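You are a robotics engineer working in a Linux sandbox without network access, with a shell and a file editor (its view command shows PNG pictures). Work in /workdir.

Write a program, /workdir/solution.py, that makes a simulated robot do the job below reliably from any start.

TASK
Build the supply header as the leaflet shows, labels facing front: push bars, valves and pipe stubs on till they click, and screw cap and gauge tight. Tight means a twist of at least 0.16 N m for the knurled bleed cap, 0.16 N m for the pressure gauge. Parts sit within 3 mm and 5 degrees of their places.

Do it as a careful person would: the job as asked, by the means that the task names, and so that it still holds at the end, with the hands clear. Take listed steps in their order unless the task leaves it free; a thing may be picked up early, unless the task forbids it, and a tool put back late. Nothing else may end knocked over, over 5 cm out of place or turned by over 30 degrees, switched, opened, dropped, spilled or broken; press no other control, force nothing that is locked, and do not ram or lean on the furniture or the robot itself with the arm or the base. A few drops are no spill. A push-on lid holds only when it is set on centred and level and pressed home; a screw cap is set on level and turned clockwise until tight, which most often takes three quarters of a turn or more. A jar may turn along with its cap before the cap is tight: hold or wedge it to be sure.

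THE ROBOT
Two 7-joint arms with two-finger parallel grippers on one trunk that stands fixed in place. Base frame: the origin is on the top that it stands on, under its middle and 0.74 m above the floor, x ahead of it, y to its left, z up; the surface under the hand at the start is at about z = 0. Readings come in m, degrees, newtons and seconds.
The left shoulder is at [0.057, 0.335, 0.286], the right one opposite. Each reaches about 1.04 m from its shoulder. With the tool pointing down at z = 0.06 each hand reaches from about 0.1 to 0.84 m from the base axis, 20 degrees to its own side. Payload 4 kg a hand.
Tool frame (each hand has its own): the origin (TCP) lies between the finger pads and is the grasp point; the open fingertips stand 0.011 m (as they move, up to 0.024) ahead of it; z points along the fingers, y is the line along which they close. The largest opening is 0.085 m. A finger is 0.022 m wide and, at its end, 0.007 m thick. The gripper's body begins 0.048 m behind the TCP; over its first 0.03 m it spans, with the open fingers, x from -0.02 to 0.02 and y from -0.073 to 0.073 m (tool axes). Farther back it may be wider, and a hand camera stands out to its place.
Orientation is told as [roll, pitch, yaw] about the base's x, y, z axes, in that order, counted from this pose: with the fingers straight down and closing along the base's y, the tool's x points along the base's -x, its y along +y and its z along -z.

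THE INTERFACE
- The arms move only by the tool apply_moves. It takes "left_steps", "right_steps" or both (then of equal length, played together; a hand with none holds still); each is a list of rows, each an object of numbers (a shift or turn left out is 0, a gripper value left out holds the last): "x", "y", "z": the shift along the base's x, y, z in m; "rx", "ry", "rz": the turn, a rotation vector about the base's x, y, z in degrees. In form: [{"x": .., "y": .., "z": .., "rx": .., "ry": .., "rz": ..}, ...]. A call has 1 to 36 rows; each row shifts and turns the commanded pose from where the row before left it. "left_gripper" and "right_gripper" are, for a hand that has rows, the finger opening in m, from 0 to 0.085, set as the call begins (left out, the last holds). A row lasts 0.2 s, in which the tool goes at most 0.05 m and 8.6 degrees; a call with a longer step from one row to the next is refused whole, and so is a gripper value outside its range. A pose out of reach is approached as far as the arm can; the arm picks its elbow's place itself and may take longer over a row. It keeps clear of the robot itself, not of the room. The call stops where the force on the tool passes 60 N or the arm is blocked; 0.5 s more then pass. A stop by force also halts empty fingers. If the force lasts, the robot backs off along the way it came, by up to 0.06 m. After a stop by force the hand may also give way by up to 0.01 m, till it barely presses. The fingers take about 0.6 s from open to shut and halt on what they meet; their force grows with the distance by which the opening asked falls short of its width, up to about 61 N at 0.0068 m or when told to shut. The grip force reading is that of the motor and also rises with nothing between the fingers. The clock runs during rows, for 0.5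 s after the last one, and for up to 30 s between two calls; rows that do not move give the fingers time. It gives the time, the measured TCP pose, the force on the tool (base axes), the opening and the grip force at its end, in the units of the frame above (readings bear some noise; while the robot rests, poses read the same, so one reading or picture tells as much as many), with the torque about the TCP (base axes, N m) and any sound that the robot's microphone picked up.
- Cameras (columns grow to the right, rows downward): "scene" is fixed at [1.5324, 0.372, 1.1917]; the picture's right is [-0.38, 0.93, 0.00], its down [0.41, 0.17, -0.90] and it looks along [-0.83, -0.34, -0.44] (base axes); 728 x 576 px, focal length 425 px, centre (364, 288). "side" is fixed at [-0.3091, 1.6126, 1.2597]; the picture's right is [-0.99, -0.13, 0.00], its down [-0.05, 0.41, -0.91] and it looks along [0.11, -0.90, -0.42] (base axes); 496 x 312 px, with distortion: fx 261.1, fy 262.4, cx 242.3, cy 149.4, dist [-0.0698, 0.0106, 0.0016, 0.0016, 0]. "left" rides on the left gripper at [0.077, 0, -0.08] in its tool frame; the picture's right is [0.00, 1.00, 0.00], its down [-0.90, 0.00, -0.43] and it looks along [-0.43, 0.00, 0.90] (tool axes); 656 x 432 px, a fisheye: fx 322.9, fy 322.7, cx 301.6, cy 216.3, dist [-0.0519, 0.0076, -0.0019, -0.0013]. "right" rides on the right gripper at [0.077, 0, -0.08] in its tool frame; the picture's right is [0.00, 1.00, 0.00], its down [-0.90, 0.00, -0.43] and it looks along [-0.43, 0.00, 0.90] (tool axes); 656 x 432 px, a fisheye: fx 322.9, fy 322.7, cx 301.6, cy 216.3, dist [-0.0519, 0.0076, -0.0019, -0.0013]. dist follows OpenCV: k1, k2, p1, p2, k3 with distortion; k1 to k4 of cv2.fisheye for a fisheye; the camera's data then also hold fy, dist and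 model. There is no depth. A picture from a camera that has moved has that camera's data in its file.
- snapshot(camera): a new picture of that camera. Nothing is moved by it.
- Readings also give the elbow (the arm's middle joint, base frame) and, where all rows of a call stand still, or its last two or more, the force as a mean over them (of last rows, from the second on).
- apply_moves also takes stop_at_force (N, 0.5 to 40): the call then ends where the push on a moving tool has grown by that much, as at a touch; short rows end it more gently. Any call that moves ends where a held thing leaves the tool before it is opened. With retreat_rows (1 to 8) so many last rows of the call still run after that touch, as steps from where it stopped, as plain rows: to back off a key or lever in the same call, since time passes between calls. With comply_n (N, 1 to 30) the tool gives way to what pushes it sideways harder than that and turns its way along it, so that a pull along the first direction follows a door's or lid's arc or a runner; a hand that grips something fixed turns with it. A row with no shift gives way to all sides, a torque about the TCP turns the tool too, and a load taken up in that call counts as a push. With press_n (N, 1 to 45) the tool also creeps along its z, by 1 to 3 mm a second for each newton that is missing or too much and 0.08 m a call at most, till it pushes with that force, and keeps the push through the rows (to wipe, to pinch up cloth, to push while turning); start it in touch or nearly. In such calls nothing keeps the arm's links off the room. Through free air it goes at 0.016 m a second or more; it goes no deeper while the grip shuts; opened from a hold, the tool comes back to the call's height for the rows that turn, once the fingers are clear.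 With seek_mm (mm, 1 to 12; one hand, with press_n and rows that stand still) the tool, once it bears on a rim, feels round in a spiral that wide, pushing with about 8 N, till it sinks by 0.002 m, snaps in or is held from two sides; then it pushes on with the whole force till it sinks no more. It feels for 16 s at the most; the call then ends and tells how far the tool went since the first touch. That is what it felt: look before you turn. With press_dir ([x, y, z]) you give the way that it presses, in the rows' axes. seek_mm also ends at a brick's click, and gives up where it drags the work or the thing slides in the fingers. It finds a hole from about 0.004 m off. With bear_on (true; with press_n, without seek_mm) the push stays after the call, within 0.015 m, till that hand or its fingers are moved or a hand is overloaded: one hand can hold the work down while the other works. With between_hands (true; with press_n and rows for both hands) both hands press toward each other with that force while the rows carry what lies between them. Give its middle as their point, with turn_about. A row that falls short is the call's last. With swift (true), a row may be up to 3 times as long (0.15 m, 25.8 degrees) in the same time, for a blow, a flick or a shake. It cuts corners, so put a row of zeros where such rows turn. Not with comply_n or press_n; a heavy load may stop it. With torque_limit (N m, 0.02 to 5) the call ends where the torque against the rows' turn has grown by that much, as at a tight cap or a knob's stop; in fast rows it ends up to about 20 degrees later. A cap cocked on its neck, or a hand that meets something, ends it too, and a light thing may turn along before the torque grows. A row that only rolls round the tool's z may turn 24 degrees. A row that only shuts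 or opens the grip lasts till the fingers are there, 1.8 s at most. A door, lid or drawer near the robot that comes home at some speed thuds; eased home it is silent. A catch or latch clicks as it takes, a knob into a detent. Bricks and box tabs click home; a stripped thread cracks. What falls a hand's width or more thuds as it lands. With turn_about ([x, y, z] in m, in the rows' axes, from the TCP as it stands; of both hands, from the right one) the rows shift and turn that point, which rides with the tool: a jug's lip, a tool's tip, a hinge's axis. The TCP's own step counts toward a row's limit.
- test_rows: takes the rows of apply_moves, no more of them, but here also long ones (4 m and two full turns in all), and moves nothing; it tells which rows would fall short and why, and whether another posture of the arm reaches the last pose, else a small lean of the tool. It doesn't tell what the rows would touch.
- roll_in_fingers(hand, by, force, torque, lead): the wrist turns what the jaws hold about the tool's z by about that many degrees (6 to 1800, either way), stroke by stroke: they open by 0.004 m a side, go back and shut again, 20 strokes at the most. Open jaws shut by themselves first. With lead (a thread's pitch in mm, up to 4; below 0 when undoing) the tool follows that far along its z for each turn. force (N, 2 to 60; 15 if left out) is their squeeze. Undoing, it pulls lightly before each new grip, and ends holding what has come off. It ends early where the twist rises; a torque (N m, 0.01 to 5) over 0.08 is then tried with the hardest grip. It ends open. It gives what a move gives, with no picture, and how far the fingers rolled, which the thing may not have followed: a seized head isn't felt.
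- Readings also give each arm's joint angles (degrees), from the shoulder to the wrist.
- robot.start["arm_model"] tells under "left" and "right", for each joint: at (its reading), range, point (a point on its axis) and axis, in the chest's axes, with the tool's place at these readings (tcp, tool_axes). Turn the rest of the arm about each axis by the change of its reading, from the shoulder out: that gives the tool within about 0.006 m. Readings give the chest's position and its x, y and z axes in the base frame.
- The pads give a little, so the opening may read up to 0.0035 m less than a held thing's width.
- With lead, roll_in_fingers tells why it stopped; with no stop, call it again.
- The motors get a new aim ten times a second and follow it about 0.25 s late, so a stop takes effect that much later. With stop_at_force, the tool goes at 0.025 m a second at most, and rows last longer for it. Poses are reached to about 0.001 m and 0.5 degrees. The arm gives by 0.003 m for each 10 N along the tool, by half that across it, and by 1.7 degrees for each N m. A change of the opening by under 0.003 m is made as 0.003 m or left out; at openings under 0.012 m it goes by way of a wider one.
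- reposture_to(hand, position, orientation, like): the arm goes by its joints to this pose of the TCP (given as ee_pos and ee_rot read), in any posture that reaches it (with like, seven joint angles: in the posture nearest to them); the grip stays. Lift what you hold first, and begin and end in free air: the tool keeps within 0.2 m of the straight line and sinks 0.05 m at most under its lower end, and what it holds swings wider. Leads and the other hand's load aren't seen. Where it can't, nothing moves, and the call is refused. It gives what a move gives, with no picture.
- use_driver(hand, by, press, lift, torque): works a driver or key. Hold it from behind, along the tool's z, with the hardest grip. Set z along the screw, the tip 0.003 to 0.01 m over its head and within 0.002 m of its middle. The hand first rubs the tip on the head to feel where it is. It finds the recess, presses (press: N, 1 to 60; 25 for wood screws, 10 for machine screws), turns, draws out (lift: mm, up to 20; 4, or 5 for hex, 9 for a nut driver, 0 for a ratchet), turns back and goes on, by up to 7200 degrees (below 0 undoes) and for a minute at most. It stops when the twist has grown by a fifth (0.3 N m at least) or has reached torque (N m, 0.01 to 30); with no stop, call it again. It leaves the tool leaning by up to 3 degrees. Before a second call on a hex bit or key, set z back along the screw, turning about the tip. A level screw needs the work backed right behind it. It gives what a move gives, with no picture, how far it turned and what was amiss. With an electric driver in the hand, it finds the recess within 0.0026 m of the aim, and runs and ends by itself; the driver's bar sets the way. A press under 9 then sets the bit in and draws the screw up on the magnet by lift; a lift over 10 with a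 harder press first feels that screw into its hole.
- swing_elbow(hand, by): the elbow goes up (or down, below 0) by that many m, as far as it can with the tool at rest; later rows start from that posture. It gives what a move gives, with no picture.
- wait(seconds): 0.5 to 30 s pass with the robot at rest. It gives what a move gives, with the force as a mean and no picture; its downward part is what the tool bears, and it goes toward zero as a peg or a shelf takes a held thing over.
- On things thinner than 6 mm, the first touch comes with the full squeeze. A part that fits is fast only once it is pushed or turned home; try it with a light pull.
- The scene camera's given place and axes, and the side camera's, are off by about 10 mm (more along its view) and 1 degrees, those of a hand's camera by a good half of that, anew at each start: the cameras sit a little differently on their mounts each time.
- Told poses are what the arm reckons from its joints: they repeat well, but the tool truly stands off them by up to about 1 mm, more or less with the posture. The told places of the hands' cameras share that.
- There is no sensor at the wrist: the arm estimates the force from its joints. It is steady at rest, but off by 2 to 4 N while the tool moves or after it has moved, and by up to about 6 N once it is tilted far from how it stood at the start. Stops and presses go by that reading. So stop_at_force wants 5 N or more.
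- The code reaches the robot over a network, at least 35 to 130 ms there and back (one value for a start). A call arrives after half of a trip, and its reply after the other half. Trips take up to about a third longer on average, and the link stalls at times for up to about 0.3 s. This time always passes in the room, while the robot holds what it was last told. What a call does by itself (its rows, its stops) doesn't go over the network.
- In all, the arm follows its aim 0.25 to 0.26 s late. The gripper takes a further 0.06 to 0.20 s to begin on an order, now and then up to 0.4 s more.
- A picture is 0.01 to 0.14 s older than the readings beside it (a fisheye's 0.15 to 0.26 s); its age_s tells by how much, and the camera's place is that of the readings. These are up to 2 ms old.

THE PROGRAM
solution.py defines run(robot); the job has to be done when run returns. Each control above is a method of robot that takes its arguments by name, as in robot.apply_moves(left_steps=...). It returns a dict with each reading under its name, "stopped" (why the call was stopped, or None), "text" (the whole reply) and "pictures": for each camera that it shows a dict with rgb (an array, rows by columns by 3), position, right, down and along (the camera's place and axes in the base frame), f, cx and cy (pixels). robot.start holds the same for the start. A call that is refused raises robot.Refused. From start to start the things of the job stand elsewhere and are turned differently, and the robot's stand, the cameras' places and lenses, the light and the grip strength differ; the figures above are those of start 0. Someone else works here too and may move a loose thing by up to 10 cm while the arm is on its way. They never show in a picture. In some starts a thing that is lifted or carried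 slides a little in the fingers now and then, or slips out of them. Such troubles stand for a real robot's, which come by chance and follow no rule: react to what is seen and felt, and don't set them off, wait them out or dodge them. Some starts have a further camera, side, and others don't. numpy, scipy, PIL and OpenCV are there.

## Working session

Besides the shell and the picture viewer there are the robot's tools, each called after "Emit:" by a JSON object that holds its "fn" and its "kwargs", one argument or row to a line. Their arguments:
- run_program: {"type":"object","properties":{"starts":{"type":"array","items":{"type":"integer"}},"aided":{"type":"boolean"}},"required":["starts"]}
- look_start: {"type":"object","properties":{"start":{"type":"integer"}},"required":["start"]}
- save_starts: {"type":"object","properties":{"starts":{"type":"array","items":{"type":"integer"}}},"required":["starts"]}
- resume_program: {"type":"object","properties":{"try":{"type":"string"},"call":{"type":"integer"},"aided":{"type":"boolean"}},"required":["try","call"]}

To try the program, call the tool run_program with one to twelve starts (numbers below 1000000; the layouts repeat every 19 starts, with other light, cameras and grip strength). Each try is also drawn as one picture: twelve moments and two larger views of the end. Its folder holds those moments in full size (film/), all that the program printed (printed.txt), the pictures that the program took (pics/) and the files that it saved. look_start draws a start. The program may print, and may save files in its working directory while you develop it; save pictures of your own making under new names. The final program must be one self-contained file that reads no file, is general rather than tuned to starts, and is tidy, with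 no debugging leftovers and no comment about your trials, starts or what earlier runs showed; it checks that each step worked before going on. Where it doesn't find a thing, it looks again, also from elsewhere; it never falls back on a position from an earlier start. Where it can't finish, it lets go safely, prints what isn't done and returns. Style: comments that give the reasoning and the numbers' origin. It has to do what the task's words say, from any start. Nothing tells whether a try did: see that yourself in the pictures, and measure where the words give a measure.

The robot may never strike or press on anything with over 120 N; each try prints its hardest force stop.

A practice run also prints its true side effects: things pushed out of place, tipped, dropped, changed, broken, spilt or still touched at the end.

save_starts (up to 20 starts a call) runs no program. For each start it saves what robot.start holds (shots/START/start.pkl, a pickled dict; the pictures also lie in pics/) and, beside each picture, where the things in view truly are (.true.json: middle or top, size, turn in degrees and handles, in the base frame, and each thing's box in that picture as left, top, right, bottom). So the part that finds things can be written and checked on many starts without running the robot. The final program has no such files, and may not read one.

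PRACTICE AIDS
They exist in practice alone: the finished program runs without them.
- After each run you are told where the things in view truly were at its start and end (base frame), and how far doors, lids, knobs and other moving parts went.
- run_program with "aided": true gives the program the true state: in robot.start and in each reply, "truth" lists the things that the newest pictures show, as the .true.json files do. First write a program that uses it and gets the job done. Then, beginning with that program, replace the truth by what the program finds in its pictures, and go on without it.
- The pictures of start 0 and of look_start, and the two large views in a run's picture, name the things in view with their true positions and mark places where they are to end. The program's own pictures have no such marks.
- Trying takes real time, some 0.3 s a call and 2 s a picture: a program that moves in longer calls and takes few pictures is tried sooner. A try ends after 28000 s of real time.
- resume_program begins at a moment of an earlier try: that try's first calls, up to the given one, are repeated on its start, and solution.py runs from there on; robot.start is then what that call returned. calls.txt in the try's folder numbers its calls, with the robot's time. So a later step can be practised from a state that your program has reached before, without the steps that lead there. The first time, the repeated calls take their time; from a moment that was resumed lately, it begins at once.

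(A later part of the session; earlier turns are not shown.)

```bash
cd /workdir; cat src/p6_plan.py; cat src/p7_work.py
```

```text
# ----------------------------------------------------------------------------------------------
# Grasps, and the way from where a part rests to its seat
# ----------------------------------------------------------------------------------------------

HOVER = 0.08        # above a grasp, the fingertips clear the tallest loose part and the camera has it in the middle


class Grasp:
    """A way to hold a part. It is firm if the part can be pushed or screwed home in it.

    The fingers close level across the part's z axis and reach depth mm beyond the pivot; the hand is
    tilted about the line along which they close.
    """

    def __init__(self, kind, pivot, depth, azimuth, tilt, firm=False, frame=STANDING):
        tips = (frame @ shift(np.multiply(pivot, MM)) @ turn("z", azimuth) @ turn("y", tilt) @ HAND_DOWN
                @ shift(0, 0, depth * MM))
        points = carry(inverse(tips), np.vstack([solid.points for solid in kind.shape.solids]))
        # What lies between the pads (22 x 38 mm) decides the width, a valve's handle too.
        between_pads = ((np.abs(points[:, 0]) < 12 * MM) & (points[:, 2] < 0.5 * MM) & (points[:, 2] > -38 * MM)
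                        & (np.abs(points[:, 1]) < 25 * MM))
        low, high = points[between_pads, 1].min(), points[between_pads, 1].max()
        self.width, self.opening = high - low, high - low + 12 * MM
        self.pose = tips @ shift(0, (low + high) / 2, -fingertip(self.width))
        self.hand = hand_shape(round(self.opening / MM))
        self.firm = firm and abs(low + high) < MM
        points = carry(inverse(self.pose), kind.shape.skin)
        self.clear = not any((points @ solid.planes[:, :3].T + solid.planes[:, 3] < MM).all(axis=1).any()
                             for solid in self.hand.solids)
        # A valve's turn in the fingers shows only if its handle is on the camera's side.
        self.cost = 1.5 * (kind in VALVE.values() and self.pose[0, 0] > 0)


def deepest(height, lean):
    """How far leaning fingers may reach beyond a point at this height, and stay 2.5 mm off the top."""
    return (height - 2.5 - 11 * abs(np.sin(np.radians(lean)))) / np.cos(np.radians(lean))


@functools.cache
def grasps(kind):
    found = []
    if kind in BAR.values():
        for azimuth, tilt in itertools.product((90, 270), (0, 15, -15, 30, -30)):
            found.append(Grasp(kind, (0, 0, 16), deepest(15, tilt), azimuth, tilt, firm=True))
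            # On its side, it is held in the same way between the two middle spigots.
            found += [Grasp(kind, (0, 0, 3), deepest(15, tilt), azimuth, tilt, frame=shift(0, 0, 13 * MM) @ turn("y", side))
                      for side in (90, -90)]
        # Only by a spigot can it be set upright, with the fingers clear of both the table and the collar.
        for azimuth, tilt, y in itertools.product((0, 180), (45, -45), SPIGOTS[1:]):
            found.append(Grasp(kind, (0, y, 42), deepest(13, tilt), azimuth, tilt))
    else:
        # From above. A valve is taken by its upper collar, 34 to 50 mm up, so that the hand's links stay
        # over its neighbours; beside the gauge there is room for no more than the fingertips.
        if kind in VALVE.values():
            pivot, depths, tilts = 42, (21, 9, 4), range(-30, 31, 15)
            azimuths = [side + aside for side in (0, 180) for aside in range(-30, 31, 15)]
        elif kind in STUB.values():
            pivot, depths, tilts, azimuths = 56, (19,), range(-30, 31, 10), (0,)
        else:
            pivot, depths, tilts, azimuths = (9, (7,), (0,), (0,)) if kind is CAP else (26, (11,), (0,), (0,))
        for depth, azimuth, tilt in itertools.product(depths, azimuths, tilts):
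            found.append(Grasp(kind, (0, 0, pivot), depth, azimuth, tilt, firm=True))
            found[-1].cost += (depths[0] - depth) ** 2 / 150
        # From the side or aslant, as it can be held while it lies; a valve then has its handle under a pad.
        length, radius = kind.shape.corners[:, 2].max() / MM, kind.shape.corners[:, 1].max() / MM
        for azimuth, tilt in itertools.product((0,) if kind.round else (68, 112, 248, 292), (30, 45, 60, 90, 120, 135)):
            pivot = length / 2 + min(8.5, length / 4) * np.cos(np.radians(tilt))
            found += [Grasp(kind, (0, 0, pivot), deepest(radius, 90 - tilt), azimuth, side * tilt) for side in (1, -1)]
    return [grasp for grasp in found if grasp.clear]


def crowding(relief, points):
    """What it costs to have these points of the hand there: the nearer to other things, the more."""
    if relief.gap(points, 2) < 0.5 * MM:
        return np.inf
    return sum(cost for margin, cost in ((6, 3), (12, 1), (24, 0.5)) if relief.gap(points, margin) < 0.5 * MM)


class Place:
    """A pose of a part, with the cost and the tool's pose for holding it there by each arm and grasp."""

    def __init__(self, kind, pose, arms, relief, is_seat=False):
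        self.pose, self.is_seat = pose, is_seat
        self.costs, self.tools = np.full((len(arms), len(grasps(kind))), np.inf), {}
        spins = range(0, 360, 15) if kind.round else (0,)
        for (g, grasp), spun in itertools.product(enumerate(grasps(kind)), [pose @ turn("z", s) for s in spins]):
            tool = spun @ grasp.pose
            # The fingers close level, so that they come down on either side of the part.
            if abs(tool[2, 1]) > 0.1 or tool[2, 2] > -0.45 or (is_seat and not grasp.firm):
                continue
            able = [a for a, arm in enumerate(arms) if arm.reaches(tool) and arm.reaches(raised(tool, HOVER))]
            room = crowding(relief, carry(tool, grasp.hand.skin)) if able else np.inf
            for a in able:
                # An upright hand pushes straightest, and an arm is stiffest in the middle of its reach.
                stretch, lean = arms[a].stretch(tool), angle(tool[:3, 2], -UP)
                cost = (room + (1 + is_seat) * (lean / 30) ** 2 + 10 * max(0, stretch - 0.6) + 20 * max(0, 0.3 - stretch)
                        # The wrist has the most room to either side with the hand turned toward its own arm.
                        + 0.2 * np.cos(np.radians(yaw_and_lean(tool)[0] - arms[a].azimuth(tool[:3, 3]))) + 0.2)
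                if cost < self.costs[a, g]:
                    self.costs[a, g], self.tools[a, g] = cost, tool


def free_places(part, bench, relief, count=50):
    """Poses in which the part could rest on the table or the board, with room all round."""
    spots = lattice((0.13, bench.board.middle[1] - 0.34, 0), (0.46, bench.board.middle[1] + 0.35, MM), 0.02).reshape(-1, 3)
    spots[:, 2] = relief.under(spots)
    spots = spots[(spots[:, 2] < (BOARD_TOP + 1) * MM) & (relief.under(spots, 24) < spots[:, 2] + 9 * MM)]
    places = []
    for rest in part.kind.rests:
        skin, fitting = carry(rest, part.shape.skin[::3]), []
        for index in np.random.default_rng(0).permutation(len(spots) * 12)[:3000]:
            pose = shift(spots[index // 12]) @ turn("z", 30 * (index % 12))
            points = carry(pose, skin)
            level = np.abs(relief.under(points) - pose[2, 3]).max() < MM
            if level and relief.under(points, 12).max() < pose[2, 3] + 5 * MM and points[:, 2].min() > pose[2, 3] - MM:
                fitting.append(pose @ rest)
                if len(fitting) == (3 * count if rest is part.kind.rests[0] and not part.kind.round else count):
                    break
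        places += [Place(part.kind, pose, bench.arms, relief) for pose in fitting]
    return places


class Move:
    """One arm takes a part with one grasp from where it rests to another place."""

    def __init__(self, cost, part, arm, grasp, start, end, place):
        self.cost, self.part, self.arm, self.grasp, self.place = cost, part, arm, grasp, place
        self.start, self.end = start, end       # the tool's poses

    def possible(self):
        return all(self.arm.postures([raised(tool, HOVER), tool]) for tool in (self.start, self.end))


DETOUR = 6      # the cost of setting a part down on the way: worth it to avoid a tight squeeze at both ends


def first_move(part, seat, bench, via_table):
    """The first move of the cheapest way to the seat, which may lead over up to three places on the table."""
    relief = bench.relief(but=part)
    here = Place(part.kind, part.pose, bench.arms, relief)
    places = [Place(part.kind, seat, bench.arms, relief, is_seat=True)]
    if via_table:
        places += free_places(part, bench, relief)
    extra = np.add.outer([0.3 * arm.parked for arm in bench.arms], [grasp.cost for grasp in grasps(part.kind)])
    costs = np.array([place.costs + extra for place in places])
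    onward = np.r_[0, np.full(len(places) - 1, np.inf)]
    for _ in range(3):
        arrival = (costs + onward[:, None, None]).min(axis=0)
        onward[1:] = (costs[1:] + arrival).min(axis=(1, 2), initial=np.inf) + DETOUR
    totals = here.costs + costs + onward[:, None, None]
    for index in np.argsort(totals, axis=None)[:12]:
        p, a, g = np.unravel_index(index, totals.shape)
        if totals[p, a, g] < np.inf:
            move = Move(totals[p, a, g], part, bench.arms[a], grasps(part.kind)[g], here.tools[a, g],
                        places[p].tools[a, g], places[p])
            if move.possible():
                return move
    return None


def choose_move(kind, seat, bench):
    """The first move for whichever loose part of this kind gets to the seat most easily."""
    parts = [part for part in bench.loose if part.kind is kind]
    if not parts:
        raise Trouble(f"no {kind.name} is to be seen")
    for via_table in (False, True):
        moves = [move for move in (first_move(part, seat, bench, via_table) for part in parts) if move]
        best = min(moves, key=lambda move: move.cost, default=None)
        if best and (via_table or best.cost < 1.5 * DETOUR):
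            return best
    raise Trouble(f"no {kind.name} can be got to its seat")


# ----------------------------------------------------------------------------------------------
# The work
# ----------------------------------------------------------------------------------------------

class Step:
    """One part of the header: it goes at this offset (mm) on the part of an earlier step, or on the board."""

    def __init__(self, kind, after, offset, entry):
        self.kind, self.after, self.offset = kind, after, shift(np.multiply(offset, MM))
        self.entry = entry * MM     # from the first overlap down to the seat
        self.part = None            # once it is fitted


def leaflet():
    """The steps in the leaflet's order."""
    bars = {hue: Step(BAR[hue], None, (x, 0, CLIP_FLOOR), 20) for hue, x in ROWS.items()}
    steps = [*bars.values(), Step(GAUGE, bars[BLUE], (0, NIPPLE, 31.6), 10), Step(CAP, bars[RED], (0, NIPPLE, 31.6), 10)]
    for hue in ROWS:
        valves = [Step(VALVE[hue], bars[hue], (0, y, 31), 19) for y in SPIGOTS[::-1]]
        steps += valves + [Step(STUB[hue], valve, (0, 0, 34.6), 19.4) for valve in valves]
    return steps


class Fitter:
    def __init__(self, robot):
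        self.robot, self.bench = robot, Bench(robot)
        self.move = None        # the move whose part is in the fingers
        self.held = None        # that part's pose in the tool's frame

    # ---- carrying

    def go(self, arm, goal, then, grip=None):
        """Travels no higher than it takes for hand and load to pass 20 mm over all that is near the way."""
        load = self.move.part if self.move else None
        relief, points = self.bench.relief(but=load), hand_shape(85).skin
        if load:
            points = np.vstack([points, carry(self.held, load.shape.skin)])
        path = [arm.pose] + arm.arc(arm.pose, goal, False) + arm.arc(arm.pose, goal, True)
        height = max(pose[2, 3] - relief.gap(carry(pose, points), 36) for pose in path) + 8 * MM
        arm.travel(goal, height, then, grip)

    def check_grip(self, move):
        # The pads give by up to 3.5 mm.
        if not -4.5 * MM < move.arm.opening - move.grasp.width < 2 * MM:
            raise Trouble(f"the {move.part.kind.name} is not in the fingers as it should be")

    def take(self, move):
        arm, part, bench = move.arm, move.part, self.bench
        bench.use(arm)
        self.go(arm, raised(move.start, HOVER), [move.start], grip=move.grasp.opening)
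        view, others, grasp = bench.look(arm), bench.things(but=part), inverse(part.pose) @ move.start
        bench.confirm(view, part.middle, but=part)
        edges = fit(part, others, [view], (3, 3, 0.3, 0, 0, 4), reaches=(10, 5, 2))
        colours = agreement(part, others, [view])
        P('  take', round(edges, 2), round(colours, 2), errors([part]))
        tool = part.pose @ grasp
        if edges < 0.3 or colours < 0.5 or np.linalg.norm((tool - move.start)[:3, 3]) > 5 * MM:
            raise Trouble(f"the {part.kind.name} is no longer where it was")
        arm.move([raised(tool, 0.04)], stride=0.02)
        arm.settle(raised(tool, 0.04))
        if arm.touch(tool, 10)["stopped"]:
            raise Trouble(f"the fingers met something on the way down to the {part.kind.name}")
        arm.settle(tool)
        arm.grip(0)
        self.check_grip(move)
        # Closing has centred the part between the pads.
        self.move, self.held = move, inverse(arm.pose) @ part.pose
        self.held[1, 3] = inverse(grasp)[1, 3]
        arm.rise(0.03)

    def feel_out(self, view):
        """Finds in a picture how the part now sits in the fingers, where it may have slid or swung."""
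        arm, part = self.move.arm, self.move.part
        others, pads = self.bench.things(but=part), arm.pose @ shift(0, 0, 0.015)
        part.pose = arm.pose @ self.held
        P('  hand', inhand(self, view))
        edges = fit(part, others, [view], (0.4, 0.1, 0.5, 0.1, 0.3, 2 * (part.kind in VALVE.values())), (4, 2), pads)
        if edges < 0.5:
            tries = []
            for slid, swung in itertools.product((0, 6, 12), range(-45, 46, 15)):
                other = Part(part.kind, raised(pads @ turn("y", swung) @ inverse(pads) @ part.pose, -slid * MM))
                tries.append((fit(other, others, [view], (4, 0.5, 5, 1, 10, 8), (14, 7, 3, 2), pads), other.pose))
            best, pose = max(tries, key=lambda entry: entry[0])
            P('  slid', round(edges, 2), round(best, 2), fmt(inverse(pads) @ part.pose, inverse(pads) @ pose))
            if best > edges + 0.1:
                edges, part.pose = best, pose
        if edges < 0.25:
            raise Trouble(f"the {part.kind.name} cannot be made out in the fingers")
        self.held = inverse(arm.pose) @ part.pose

    def tool_for(self, pose):
        """The tool's pose that has the held part at this pose; a round part may be turned any way."""
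        tool = pose @ inverse(self.held)
        if self.move.part.kind.round:
            planned = inverse(pose) @ self.move.end
            tool = pose @ turn("z", heading(planned[:3, 1]) - heading(inverse(self.held)[:3, 1])) @ inverse(self.held)
        return tool

    def bring(self, pose, above):
        """Carries the part to so far above this pose, and gives the picture from there."""
        arm, part = self.move.arm, self.move.part
        tool = self.tool_for(pose)
        self.go(arm, raised(tool, above), [tool])
        view = self.bench.look(arm)
        self.check_grip(self.move)
        self.feel_out(view)
        tool = self.tool_for(pose)
        if self.bench.relief(but=part).gap(carry(tool, self.move.grasp.hand.skin), 0) < -MM:
            raise Trouble(f"the {part.kind.name} has slid too far in the fingers")
        return view

    def let_go(self):
        move, self.move = self.move, None
        move.part.pose = move.arm.pose @ self.held
        move.arm.grip(move.grasp.opening)
        move.arm.rise(HOVER)

    def put_down(self, pose):
        arm, part = self.move.arm, self.move.part
        self.bench.confirm(self.bring(pose, 0.03), pose[:3, 3], but=part)
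        tool = self.tool_for(pose)
        arm.move([raised(tool, 8 * MM)], stride=0.015)
        arm.touch(raised(tool, -2 * MM), 6)
        if arm.pose[2, 3] > tool[2, 3] + 5 * MM:
            raise Trouble(f"the {part.kind.name} met something as it was put down")
        self.let_go()
        part.pose = pose if not part.kind.round else moved_to(pose, pose[:3, 3])

    # ---- fitting

    def seat(self, step):
        return (step.after.part if step.after else self.bench.board).pose @ step.offset

    def sight_header(self, view, but):
        """Shifts the header to where this picture has it, which takes up the arm's own error there."""
        header = [self.bench.board] + [part for part in self.bench.fitted if part is not but]
        whole = Group(header)
        edges = fit(whole, self.bench.loose + [but] * (but not in self.bench.loose), [view], (1.5, 1.5, 1, 0.05, 0.05, 0.2), (5, 2, 2),
                    frame=shift(but.pose[:3, 3]))
        P('  header', round(edges, 2), fmt(shift(but.pose[:3, 3]), whole.pose @ shift(but.pose[:3, 3])))
        for thing in header:
            thing.pose = whole.pose @ thing.pose

    def enter(self, step):
        """Lowers the part into its clips, onto its spigot or into its socket, as far as it goes freely."""
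        arm, part = self.move.arm, self.move.part
        self.sight_header(self.bring(self.seat(step), step.entry + 0.02), but=part)
        tool = self.tool_for(self.seat(step))
        arm.move([raised(tool, step.entry + 4 * MM)], stride=0.01)
        arm.settle(raised(tool, step.entry + 4 * MM), within=0.3 * MM)
        P('  above', offseat(self, step))
        arm.touch(raised(tool, -MM), 7)
        P('  touch', fmt(tool, arm.pose), arm.force)
        if arm.pose[2, 3] - tool[2, 3] > step.entry - 2.5 * MM:
            arm.press(10, rows=4, seek_mm=3)
            P('  seek', fmt(tool, arm.pose), arm.force)
            self.check_grip(self.move)
            if arm.pose[2, 3] - tool[2, 3] > step.entry - 2.5 * MM:
                arm.rise(0.02)
                raise Trouble(f"the {part.kind.name} does not go in")
            arm.move([moved_to(tool, arm.pose[:3, 3])])
        self.check_grip(self.move)
        return tool

    def click_home(self, step):
        arm, part = self.move.arm, self.move.part
        tool = self.enter(step)
        for force in (32, 39, 45):
            clicked = "snap" in arm.press(force)["text"]
            P('  press', force, clicked, fmt(tool, arm.pose), arm.force)
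            if clicked:
                break
        self.let_go()
        if not clicked:
            raise Trouble(f"the {part.kind.name} did not click")

    def screw_tight(self, step):
        arm, part = self.move.arm, self.move.part
        tool = self.enter(step)
        arm.press(6, rows=4)
        for _ in range(3):
            reply = arm.read(self.robot.roll_in_fingers(hand=arm.name, by=1800, force=20, torque=0.35, lead=1.7))
            P('  roll', fmt(tool, arm.pose), [line for line in reply["text"].split("\n") if line.startswith(("fingers", "strokes", "stopped", "heard"))])
            if "torque asked for" in reply["text"]:
                break
        self.let_go()

    def inspect(self, arm, step, part):
        """Measures in a picture how far the part is above its seat and turned from it."""
        view, seat = self.bench.look(arm), self.seat(step)
        part.pose = seat
        self.sight_header(view, but=part)
        part.pose = seat = self.seat(step)
        others = self.bench.things(but=part)
        edges = fit(part, others, [view], (0.2, 0.2, 4, 0, 0, 8 * (part.kind in VALVE.values())), (10, 5, 2), frame=seat)
        P('  inspect', round(edges, 2), round(agreement(part, others, [view]), 2), fmt(seat, part.pose), offseat(self, step, part))
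        error = inverse(seat) @ part.pose
        part.pose = seat
        return edges, error[2, 3], heading(error[:3, 0])

    def install(self, step):
        for _ in range(5):
            move = choose_move(step.kind, self.seat(step), self.bench)
            P(step.kind.name, describe(move))
            self.take(move)
            if move.place.is_seat:
                break
            self.put_down(move.place.pose)
        else:
            raise Trouble(f"the {step.kind.name} gets no nearer to its seat")
        (self.screw_tight if step.kind in (CAP, GAUGE) else self.click_home)(step)
        self.inspect(move.arm, step, move.part)
        self.bench.loose.remove(move.part)
        self.bench.fitted.append(move.part)
        step.part = move.part

    def recover(self):
        """Leaves both hands empty and clear."""
        if self.move:
            move = self.move
            move.arm.read(self.robot.wait(seconds=0.5))
            if move.arm.opening > move.grasp.width - 5 * MM:
                tool = move.start
                self.go(move.arm, raised(tool, 0.03), [tool])
                move.arm.touch(raised(tool, -2 * MM), 6)
            self.let_go()
        for arm in self.bench.arms:
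            if arm.pose[2, 3] < 0.2:
                arm.grip(min(arm.opening + 12 * MM, 0.06))
                arm.rise(0.03)


def run(robot):
    fitter, steps = Fitter(robot), leaflet()
    fresh = False
    for step in steps:
        for _ in range(4):
            try:
                if not fresh:
                    fitter.bench.survey()
                    fresh = True
                fitter.install(step)
                break
            except Trouble as trouble:
                P('TROUBLE', trouble)
                fitter.recover()
                fresh = False
        else:
            print("Not fitted:", ", ".join(step.kind.name for step in steps if step.part is None))
            break
    for arm in fitter.bench.arms:
        arm.park()
```

```bash
cd /workdir; cat dev/common.py dev/build.py; cat dev/lib.py; cat /tmp/t16.py; ls runs | tail -30
```

```text
import pickle, time
LOG=open('log.txt','w'); T0=time.time(); NOW=[0.0]; TRUTH={}; REC=[]
def P(*a): print('%6.1f'%NOW[0],*a,file=LOG,flush=True)
def brief(k):
    o=[]
    for n,v in k.items():
        if n.endswith('_steps'):
            s=np.array([[r.get(c,0) for c in('x','y','z','rx','ry','rz')] for r in v]).sum(0)
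            o.append(f"{n[0]}x{len(v)}{np.round(s*[1e3,1e3,1e3,1,1,1],1).tolist()}")
        else: o.append(f"{n}={np.round(v,3).tolist() if not isinstance(v,(str,bool)) else v}")
    return ' '.join(o)
class Spy:
    "records calls; hides the truth from the program"
    def __init__(s,r):
        s.r=r; s.Refused=r.Refused; s.start=dict(r.start); s.n=0; s.f=open('trace.txt','w'); s.last=r.start
        s.truth=s.start.pop('truth',None); REC.append(dict(start=s.start,truth=s.truth))
    def __getattr__(s,name):
        def call(**k):
            s.n+=1
            try: r=getattr(s.r,name)(**k)
            except s.Refused as e: print(s.n,name,brief(k),'REFUSED',e,file=s.f,flush=True); raise
            if 'truth' in r: s.truth=r.pop('truth')
            t=''
            if 'time' in r:
                NOW[0]=r['time']; s.last=r; h=k.get('hand') or ('left' if 'left_steps' in k else 'right' if 'right_steps' in k else None)
                if h: t=f"p{np.round(np.array(r[h+'_ee_pos'])*1e3,1).tolist()} r{r[h+'_ee_rot']} F{r.get(h+'_mean force',r[h+'_wrist_force'])} T{r[h+'_torque']} w{r[h+'_grip_width']}"
            keys=('left_','right_','time','chest')
            x=' | '.join(l for l in r['text'].split('\n') if not l.startswith(keys)) if name!='snapshot' else ''
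            print(s.n,'%.1f'%NOW[0],name,brief(k),'->',t,x[:420],file=s.f,flush=True)
            if name=='snapshot':
                c=k['camera']; REC.append(dict(n=s.n,hand=c,pic={a:b for a,b in r['pictures'][c].items() if a!='rgb'},reply={a:b for a,b in s.last.items() if a not in('pictures','text')},truth=s.truth))
            return r
        return call
def kindof(n):
    c=RED if ('red' in n or 'hot' in n) else BLUE
    return BAR[c] if 'bar' in n else VALVE[c] if 'valve' in n else STUB[c] if 'stub' in n else CAP if 'cap' in n else GAUGE
def fmt(a,b):
    d=between(a,b); return '(%.1f %.1f %.1f|%.1f %.1f %.1f)'%(*(d[:3]*1e3),*np.degrees(d[3:]))
def truthof(part,pose=None):
    m=carry(part.pose if pose is None else pose,part.shape.middle); c=[t for t in (SPY.truth or []) if kindof(t['name']) is part.kind]
    return min(c,key=lambda t:np.linalg.norm(m-t['centre'])) if c else None
def err1(part,pose):
    t=truthof(part,pose)
    if t is None: return '?'
    e=(np.array(t['centre'])-carry(pose,part.shape.middle))*1e3; dy=0 if part.kind.round or t['tilt']>5 else wrapped(t['yaw']+90-heading(pose[:3,0]))
    return 'true(%.1f %.1f %.1f|yaw %.1f tilt %d/%.0f)'%(*e,dy,t['tilt'],angle(pose[:3,2],UP))
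def errors(parts):
    if len(parts)==1: return err1(parts[0],parts[0].pose)
    return [(p.kind.name,p.middle.round(3).tolist()) for p in parts if p.kind is not RACK and p.pose[2,2]<.9]
def offseat(F,step,part=None):
    if part is not None: return err1(part,F.seat(step))
    return err1(F.move.part,F.move.arm.pose@F.held)
def inhand(F,view):
    arm,part=F.move.arm,F.move.part; pads=arm.pose@shift(0,0,.015); o=Part(part.kind,part.pose)
    e=fit(o,F.bench.things(but=part),[view],(4,1,5,2,8,8),(8,4,2,2),pads)
    return 'loose %.2f '%e+fmt(inverse(pads)@part.pose@shift(part.shape.middle),inverse(pads)@o.pose@shift(part.shape.middle))+' '+err1(part,part.pose)
def describe(m):
    return f"{m.arm.name} cost {m.cost:.1f} from {m.part.middle.round(3).tolist()} lean {angle(m.start[:3,2],-UP):.0f}/{angle(m.end[:3,2],-UP):.0f} yaw {yaw_and_lean(m.start)[0]:.0f}/{yaw_and_lean(m.end)[0]:.0f} w {m.grasp.width*1e3:.0f} tip {carry(m.grasp.pose,np.array([0,0,.024]))[2]*1e3:.0f} "+('seat' if m.place.is_seat else f"to {m.place.pose[:3,3].round(2).tolist()}")
import sys,glob,re
parts=''.join(open(f).read() for f in sorted(glob.glob('/workdir/src/p[0-9]*.py')))
if sys.argv[1]=='final':
    s=''.join(l for l in parts.splitlines(True) if not re.match(r'\s*P\(',l))
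else:
    s=parts+open('/workdir/dev/common.py').read()+('' if sys.argv[1]=='dev' else open('/workdir/dev/'+sys.argv[1]+'.py').read())+open('/workdir/dev/tail.py').read()
compile(s,'solution.py','exec'); open('/workdir/solution.py','w').write(s); print(len(s.splitlines()),'lines')
import sys,pickle,time,glob,json
sys.path.insert(0,'/workdir/dev')
import cam as oldcam
for f in sorted(glob.glob('/workdir/src/p[0-9]*.py')): exec(compile(open(f).read(),f,'exec'))
exec(open('/workdir/dev/dims.py').read())
class FakeArm:
    def __init__(s,name,mount): s.name=name; s.mount=np.array(mount,float); s.grey=None; s.pose=np.eye(4); s.opening=.085
def save(n,im): cv2.imwrite(n,np.clip(im,0,255).astype(np.uint8)[...,::-1])
def cropv(v,P,size,n=330):
    d=np.asarray(P)-v.pose[:3,3]; d/=np.linalg.norm(d); ex=np.cross(d,[0,0,1.]); ex/=np.linalg.norm(ex); ey=np.cross(d,ex)
    a,b=np.meshgrid(*[((np.arange(n)+.5)/n-.5)*size]*2)
    uv=v.pixels(P+a[...,None]*ex+b[...,None]*ey).astype(np.float32)
    im=np.clip(cv2.remap(v.image,uv[...,0],uv[...,1],cv2.INTER_CUBIC),0,255).astype(np.uint8)
    eye=v.pose[:3,3]
    def to(Q):
        r=Q-eye; r=r*(np.linalg.norm(P-eye)/(r@d))[:,None]+eye-P
        return (np.c_[r@ex,r@ey]/size+.5)*n-.5
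    return im,to
def dots(im,uv,c):
    for p in uv: cv2.circle(im,tuple(int(x) for x in np.round(p*16)),12,c,-1,cv2.LINE_AA,4)
def allrays(v,step=1):
    H,W=v.image.shape[:2]; uv=np.stack(np.meshgrid(np.arange(0,W,step),np.arange(0,H,step)),-1).astype(float)
    a=(uv-v.centre)/v.focal; d=np.linalg.norm(a,axis=-1)+1e-9; t=d.copy()
    for i in range(12): t=d/np.polyval(v.lens,np.minimum(t,1.2)**2)
    return uv,np.concatenate([a*(np.sin(t)/d)[...,None],np.cos(t)[...,None]],-1)@v.pose[:3,:3].T
PAL=[(128,128,128),(225,190,140),(200,170,0),(255,110,0),(230,0,40),(0,60,255),(0,0,0),(0,220,220)]
def scatter(D,name,n=2500):
    im=np.full((700,1500,3),255,np.uint8)
    def A(d): return np.c_[(d[:,0]+1.2)/3.2*740,690-(d[:,1]+2)/3.4*690]
    def B(d): return np.c_[760+(d[:,0]-d[:,1]+2)/4.8*740,690-(d[:,2]+2.6)/3.4*690]
    for t in np.arange(-2.5,3,.5):
        x=int((t+1.2)/3.2*740); y=int(690-(t+2)/3.4*690)
        if 0<=x<740: im[:,x]=225; cv2.putText(im,str(t),(x,695),0,.4,(0,0,0))
        if 0<=y<700: im[y,:740]=225; cv2.putText(im,str(t),(0,y),0,.4,(0,0,0))
        x=int(760+(t+2)/4.8*740); y=int(690-(t+2.6)/3.4*690)
        if 760<=x<1500: im[:,x]=225; cv2.putText(im,str(t),(x,695),0,.4,(0,0,0))
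        if 0<=y<700: im[y,760:]=225; cv2.putText(im,str(t),(760,y),0,.4,(0,0,0))
    for k,d in D.items():
        d=d[np.random.permutation(len(d))[:n]]; dots(im,A(d),PAL[k]); dots(im,B(d),PAL[k])
    save(name,im)
def P(*a): pass
def loadsurvey(n,run='011'):
    d=pickle.load(open(f'/workdir/runs/{run}_start{n}/log.pkl','rb')); arms={k:FakeArm(k,np.zeros(6)) for k in('left','right')}; V=[]
    for e in d['views']:
        a=arms[e['hand']]; a.pose=e['pose']; a.opening=e['opening']; V.append(View(e['pic'],a))
    return V,arms,d['start']['truth']
def kindof(n):
    c=RED if ('red' in n or 'hot' in n) else BLUE
    return BAR[c] if 'bar' in n else VALVE[c] if 'valve' in n else STUB[c] if 'stub' in n else CAP if 'cap' in n else GAUGE
def compare(parts,T):
    out=[]
    for t in T:
        k=kindof(t['name']); c=[p for p in parts if p.kind is k]
        if not c: out.append(k.name+' MISSING'); continue
        p=min(c,key=lambda p:np.linalg.norm(p.middle-t['centre'])); e=(p.middle-t['centre'])*1e3
        tilt=angle(p.pose[:3,2],UP); dy=0 if k.round or t['tilt']>5 else wrapped(heading(p.pose[:3,0])-90-t['yaw'])
        out.append((k.name,np.abs(e[:2]).max().round(1),round(dy,1),round(tilt-t['tilt'])))
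    return out
def loadrec(folder):
    rec=pickle.load(open(folder+'/rec.pkl','rb'))
    class Rb: start=rec[0]['start']
    arms={k:Arm(Rb,k) for k in('right','left')}; V=[]
    files=sorted(f for f in glob.glob(folder+'/pics/*.png') if '/000_' not in f); es=[e for e in rec[1:] if 'pic' in e]
    for e,f in zip(es,files):
        a=arms[e['hand']]; a.read(e['reply']); assert e['hand'] in f
        v=View(dict(e['pic'],rgb=cv2.imread(f)[...,::-1]),a); v.n=e['n']; v.truth=e['truth']; V.append(v)
    return V,arms,rec[0]['truth'],rec
KINDS={k.name:k for k in [BOARD,RACK,CAP,GAUGE,*BAR.values(),*VALVE.values(),*STUB.values()]}
def loadany(f):
    V,arms,T,rec=loadrec(f) if int(f[5:8])>11 else (*loadsurvey(int(f[-3:])),0)
    d=pickle.load(open(f+'/found.pkl','rb'))
    for k,a in arms.items(): a.mount=d['mount'][k]; a.grey=d['grey'][k]
    for v in V: v.place()
    return V,arms,T,[Part(KINDS[n],p) for n,p in d['parts'] if n in KINDS]
def truerack(T):
    S=[t for t in T if 'stub' in t['name']]; return shift(*np.mean([t['centre'][:2] for t in S],0),0)@turn('z',S[0]['yaw']+90)
def trueparts(T,found):
    out=[p for p in found if p.kind is BOARD]
    for t in T:
        k=kindof(t['name'])
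        if t['tilt']<5: out.append(Part(k,shift(*t['centre'][:2],0)@turn('z',t['yaw']+90)@k.rests[0]))
        else: out+=[p for p in found if p.kind is k and np.linalg.norm(p.middle-t['centre'])<.004]
    return out
def errors(*a): return ''
def loadbench(f):
    V,arms,T,found=loadany(f); rec=pickle.load(open(f+'/rec.pkl','rb'))
    class Rb: start=rec[0]['start']
    B=Bench(Rb); B.board=found[0]; B.loose=found[1:]; B.clutter=pickle.load(open(f+'/found.pkl','rb'))['H']
    return B,V,T
exec(open('/workdir/dev/lib.py').read())
if len(sys.argv)==1:
  for k in (BAR[RED],VALVE[RED],STUB[RED],CAP,GAUGE): print(k.name,len(grasps(k)),sum(g.firm for g in grasps(k)),sorted({round(g.width*1e3,1) for g in grasps(k)}),len(grasps(k)[0].hand.skin))
for f in sys.argv[1:]:
    B,V,T=loadbench(f); t0=time.time(); b=B.board.pose
    bar={h:b@shift(ROWS[h]*MM,0,.024) for h in ROWS}
    steps=[(BAR[h],bar[h]) for h in ROWS]+[(GAUGE,bar[BLUE]@shift(0,-.083,.0315)),(CAP,bar[RED]@shift(0,-.083,.0315))]
    for h in ROWS: steps+=[(VALVE[h],bar[h]@shift(0,y*MM,.031)) for y in SPIGOTS]+[(STUB[h],bar[h]@shift(0,y*MM,.0656)) for y in SPIGOTS]
    o=[]
    for k,seat in steps:
        for i in range(5):
            try: m=choose_move(k,seat,B)
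            except Trouble as e: o.append('!!'+str(e)); break
            m.part.pose=m.place.pose
            for a in B.arms: a.parked=a is not m.arm
            l=[round(angle(t[:3,2],-UP)) for t in (m.start,m.end)]
            o.append(f"{k.name.split()[-1][0]}{m.arm.name[0].upper()}{m.cost:.0f}"+(f"/{l[0]}" if l[0] else '')+('' if m.place.is_seat else f"/{l[1]}->{(m.part.middle*100).round().astype(int).tolist()}".replace(' ','')))
            if m.place.is_seat: B.loose.remove(m.part); B.fitted.append(m.part); break
    print(f[-3:],round(b[1,3],2),round(time.time()-t0),' '.join(o),flush=True)
002_start0
003_start0
005_start0
006_start0
007_start0
008_start0
009_start0
010_start0
011_start101
011_start102
011_start103
011_start104
012_start0
013_start114
013_start115
013_start116
013_start117
013_start118
013_start119
013_start120
013_start121
013_start122
013_start123
013_start124
013_start125
014_start116
014_start118
014_start120
```

```bash
cd /workdir; cat dev/lst.py; cat dev/tail.py; cat dev/m_survey.py; python3 - <<'E'
import json,glob
for s in range(19):
    T={}
    for f in glob.glob(f'shots/{s}/pics/*.true.json'):
        d=json.load(open(f))
        L=d if isinstance(d,list) else d.get('things',d)
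        for t in L: T[t['name']]=t
    if s==2: print(json.dumps(list(T.values())[:3]))
    print(s,len(T),[(n,[round(c,3) for c in t['centre']],t['yaw'],t['tilt']) for n,t in T.items() if t.get('tilt',0)>5])
E
```

```text
import json,glob,pickle
for s in (0,19,38,1,20,2,21,40,3,22,6,25,7,26):
    seen={}
    for f in glob.glob(f'shots/{s}/pics/*.true.json'):
        for t in json.load(open(f))['things']:
            seen[(t['name'],tuple(t['centre']))]=t
    st=pickle.load(open(f'shots/{s}/start.pkl','rb'))
    o=[]
    for k,t in sorted(seen.items()):
        if t['tilt']>5: o.append(f"{t['name']} {t['centre'][:2]} y{t['yaw']} t{t['tilt']}")
    g=[t for t in seen.values() if 'gauge' in t['name']][0]
    h=[t for t in seen.values() if 'hot' in t['name']][0]
    c=[t for t in seen.values() if 'cold' in t['name']][0]
    print(s,len(seen),'hot',h['centre'][:2],h['yaw'],'cold',c['centre'][:2],c['yaw'],'|',o, [ (round(st['pictures'][c]['f']),st['pictures'][c]['rgb'].shape[:2],st['pictures'][c].get('model')) for c in ('right',)])

_run=run
def run(robot):
    global SPY
    SPY=Spy(robot)
    try: _run(SPY)
    finally:
        pickle.dump(REC,open('rec.pkl','wb')); P('real',round(time.time()-T0))
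def run(robot):
    B=Bench(robot)
    b=B.find_board([View(robot.start['pictures'][a.name],a) for a in B.arms])
    P('board',b and b.middle)
    V=B.tour(b.middle[1],LOOKOUTS); P(len(V))
0 8 [('blue valve', [0.13, 0.562, 0.012], -79.0, 91)]
1 8 []
[{"name": "hot header bar", "centre": [0.419, 0.54, 0.013], "size": [0.236, 0.026, 0.05], "yaw": 89.0, "tilt": 90, "foot_top_z": [0.0, 0.026], "box": [204, 153, 394, 194]}, {"name": "cold header bar", "centre": [0.412, 0.26, 0.025], "size": [0.236, 0.026, 0.05], "yaw": -97.0, "tilt": 0, "foot_top_z": [0.0, 0.05], "box": [52, 149, 185, 197]}, {"name": "knurled bleed cap", "centre": [0.316, 0.12, 0.009], "size": [0.028, 0.028, 0.018], "yaw": -94.0, "tilt": 0, "foot_top_z": [0.0, 0.018], "box": [34, 113, 54, 135]}]
2 8 [('hot header bar', [0.419, 0.54, 0.013], 89.0, 90)]
3 8 []
4 8 []
5 8 []
6 8 [('hot header bar', [0.416, 0.269, 0.013], -76.0, 90)]
7 8 [('blue valve', [0.13, 0.589, 0.012], -168.0, 91)]
8 8 [('red valve', [0.359, 0.423, 0.012], -71.0, 91)]
9 8 []
10 8 [('cold header bar', [0.425, -0.046, 0.013], 100.0, 90)]
11 8 [('hot header bar', [0.4, 0.266, 0.013], -95.0, 90)]
12 8 []
13 8 [('blue valve', [0.21, 0.563, 0.012], -35.0, 91)]
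14 8 []
15 8 []
16 8 [('red valve', [0.342, 0.517, 0.012], -85.0, 91)]
17 8 [('blue valve', [0.152, 0.626, 0.012], 53.0, 91)]
18 8 []
```

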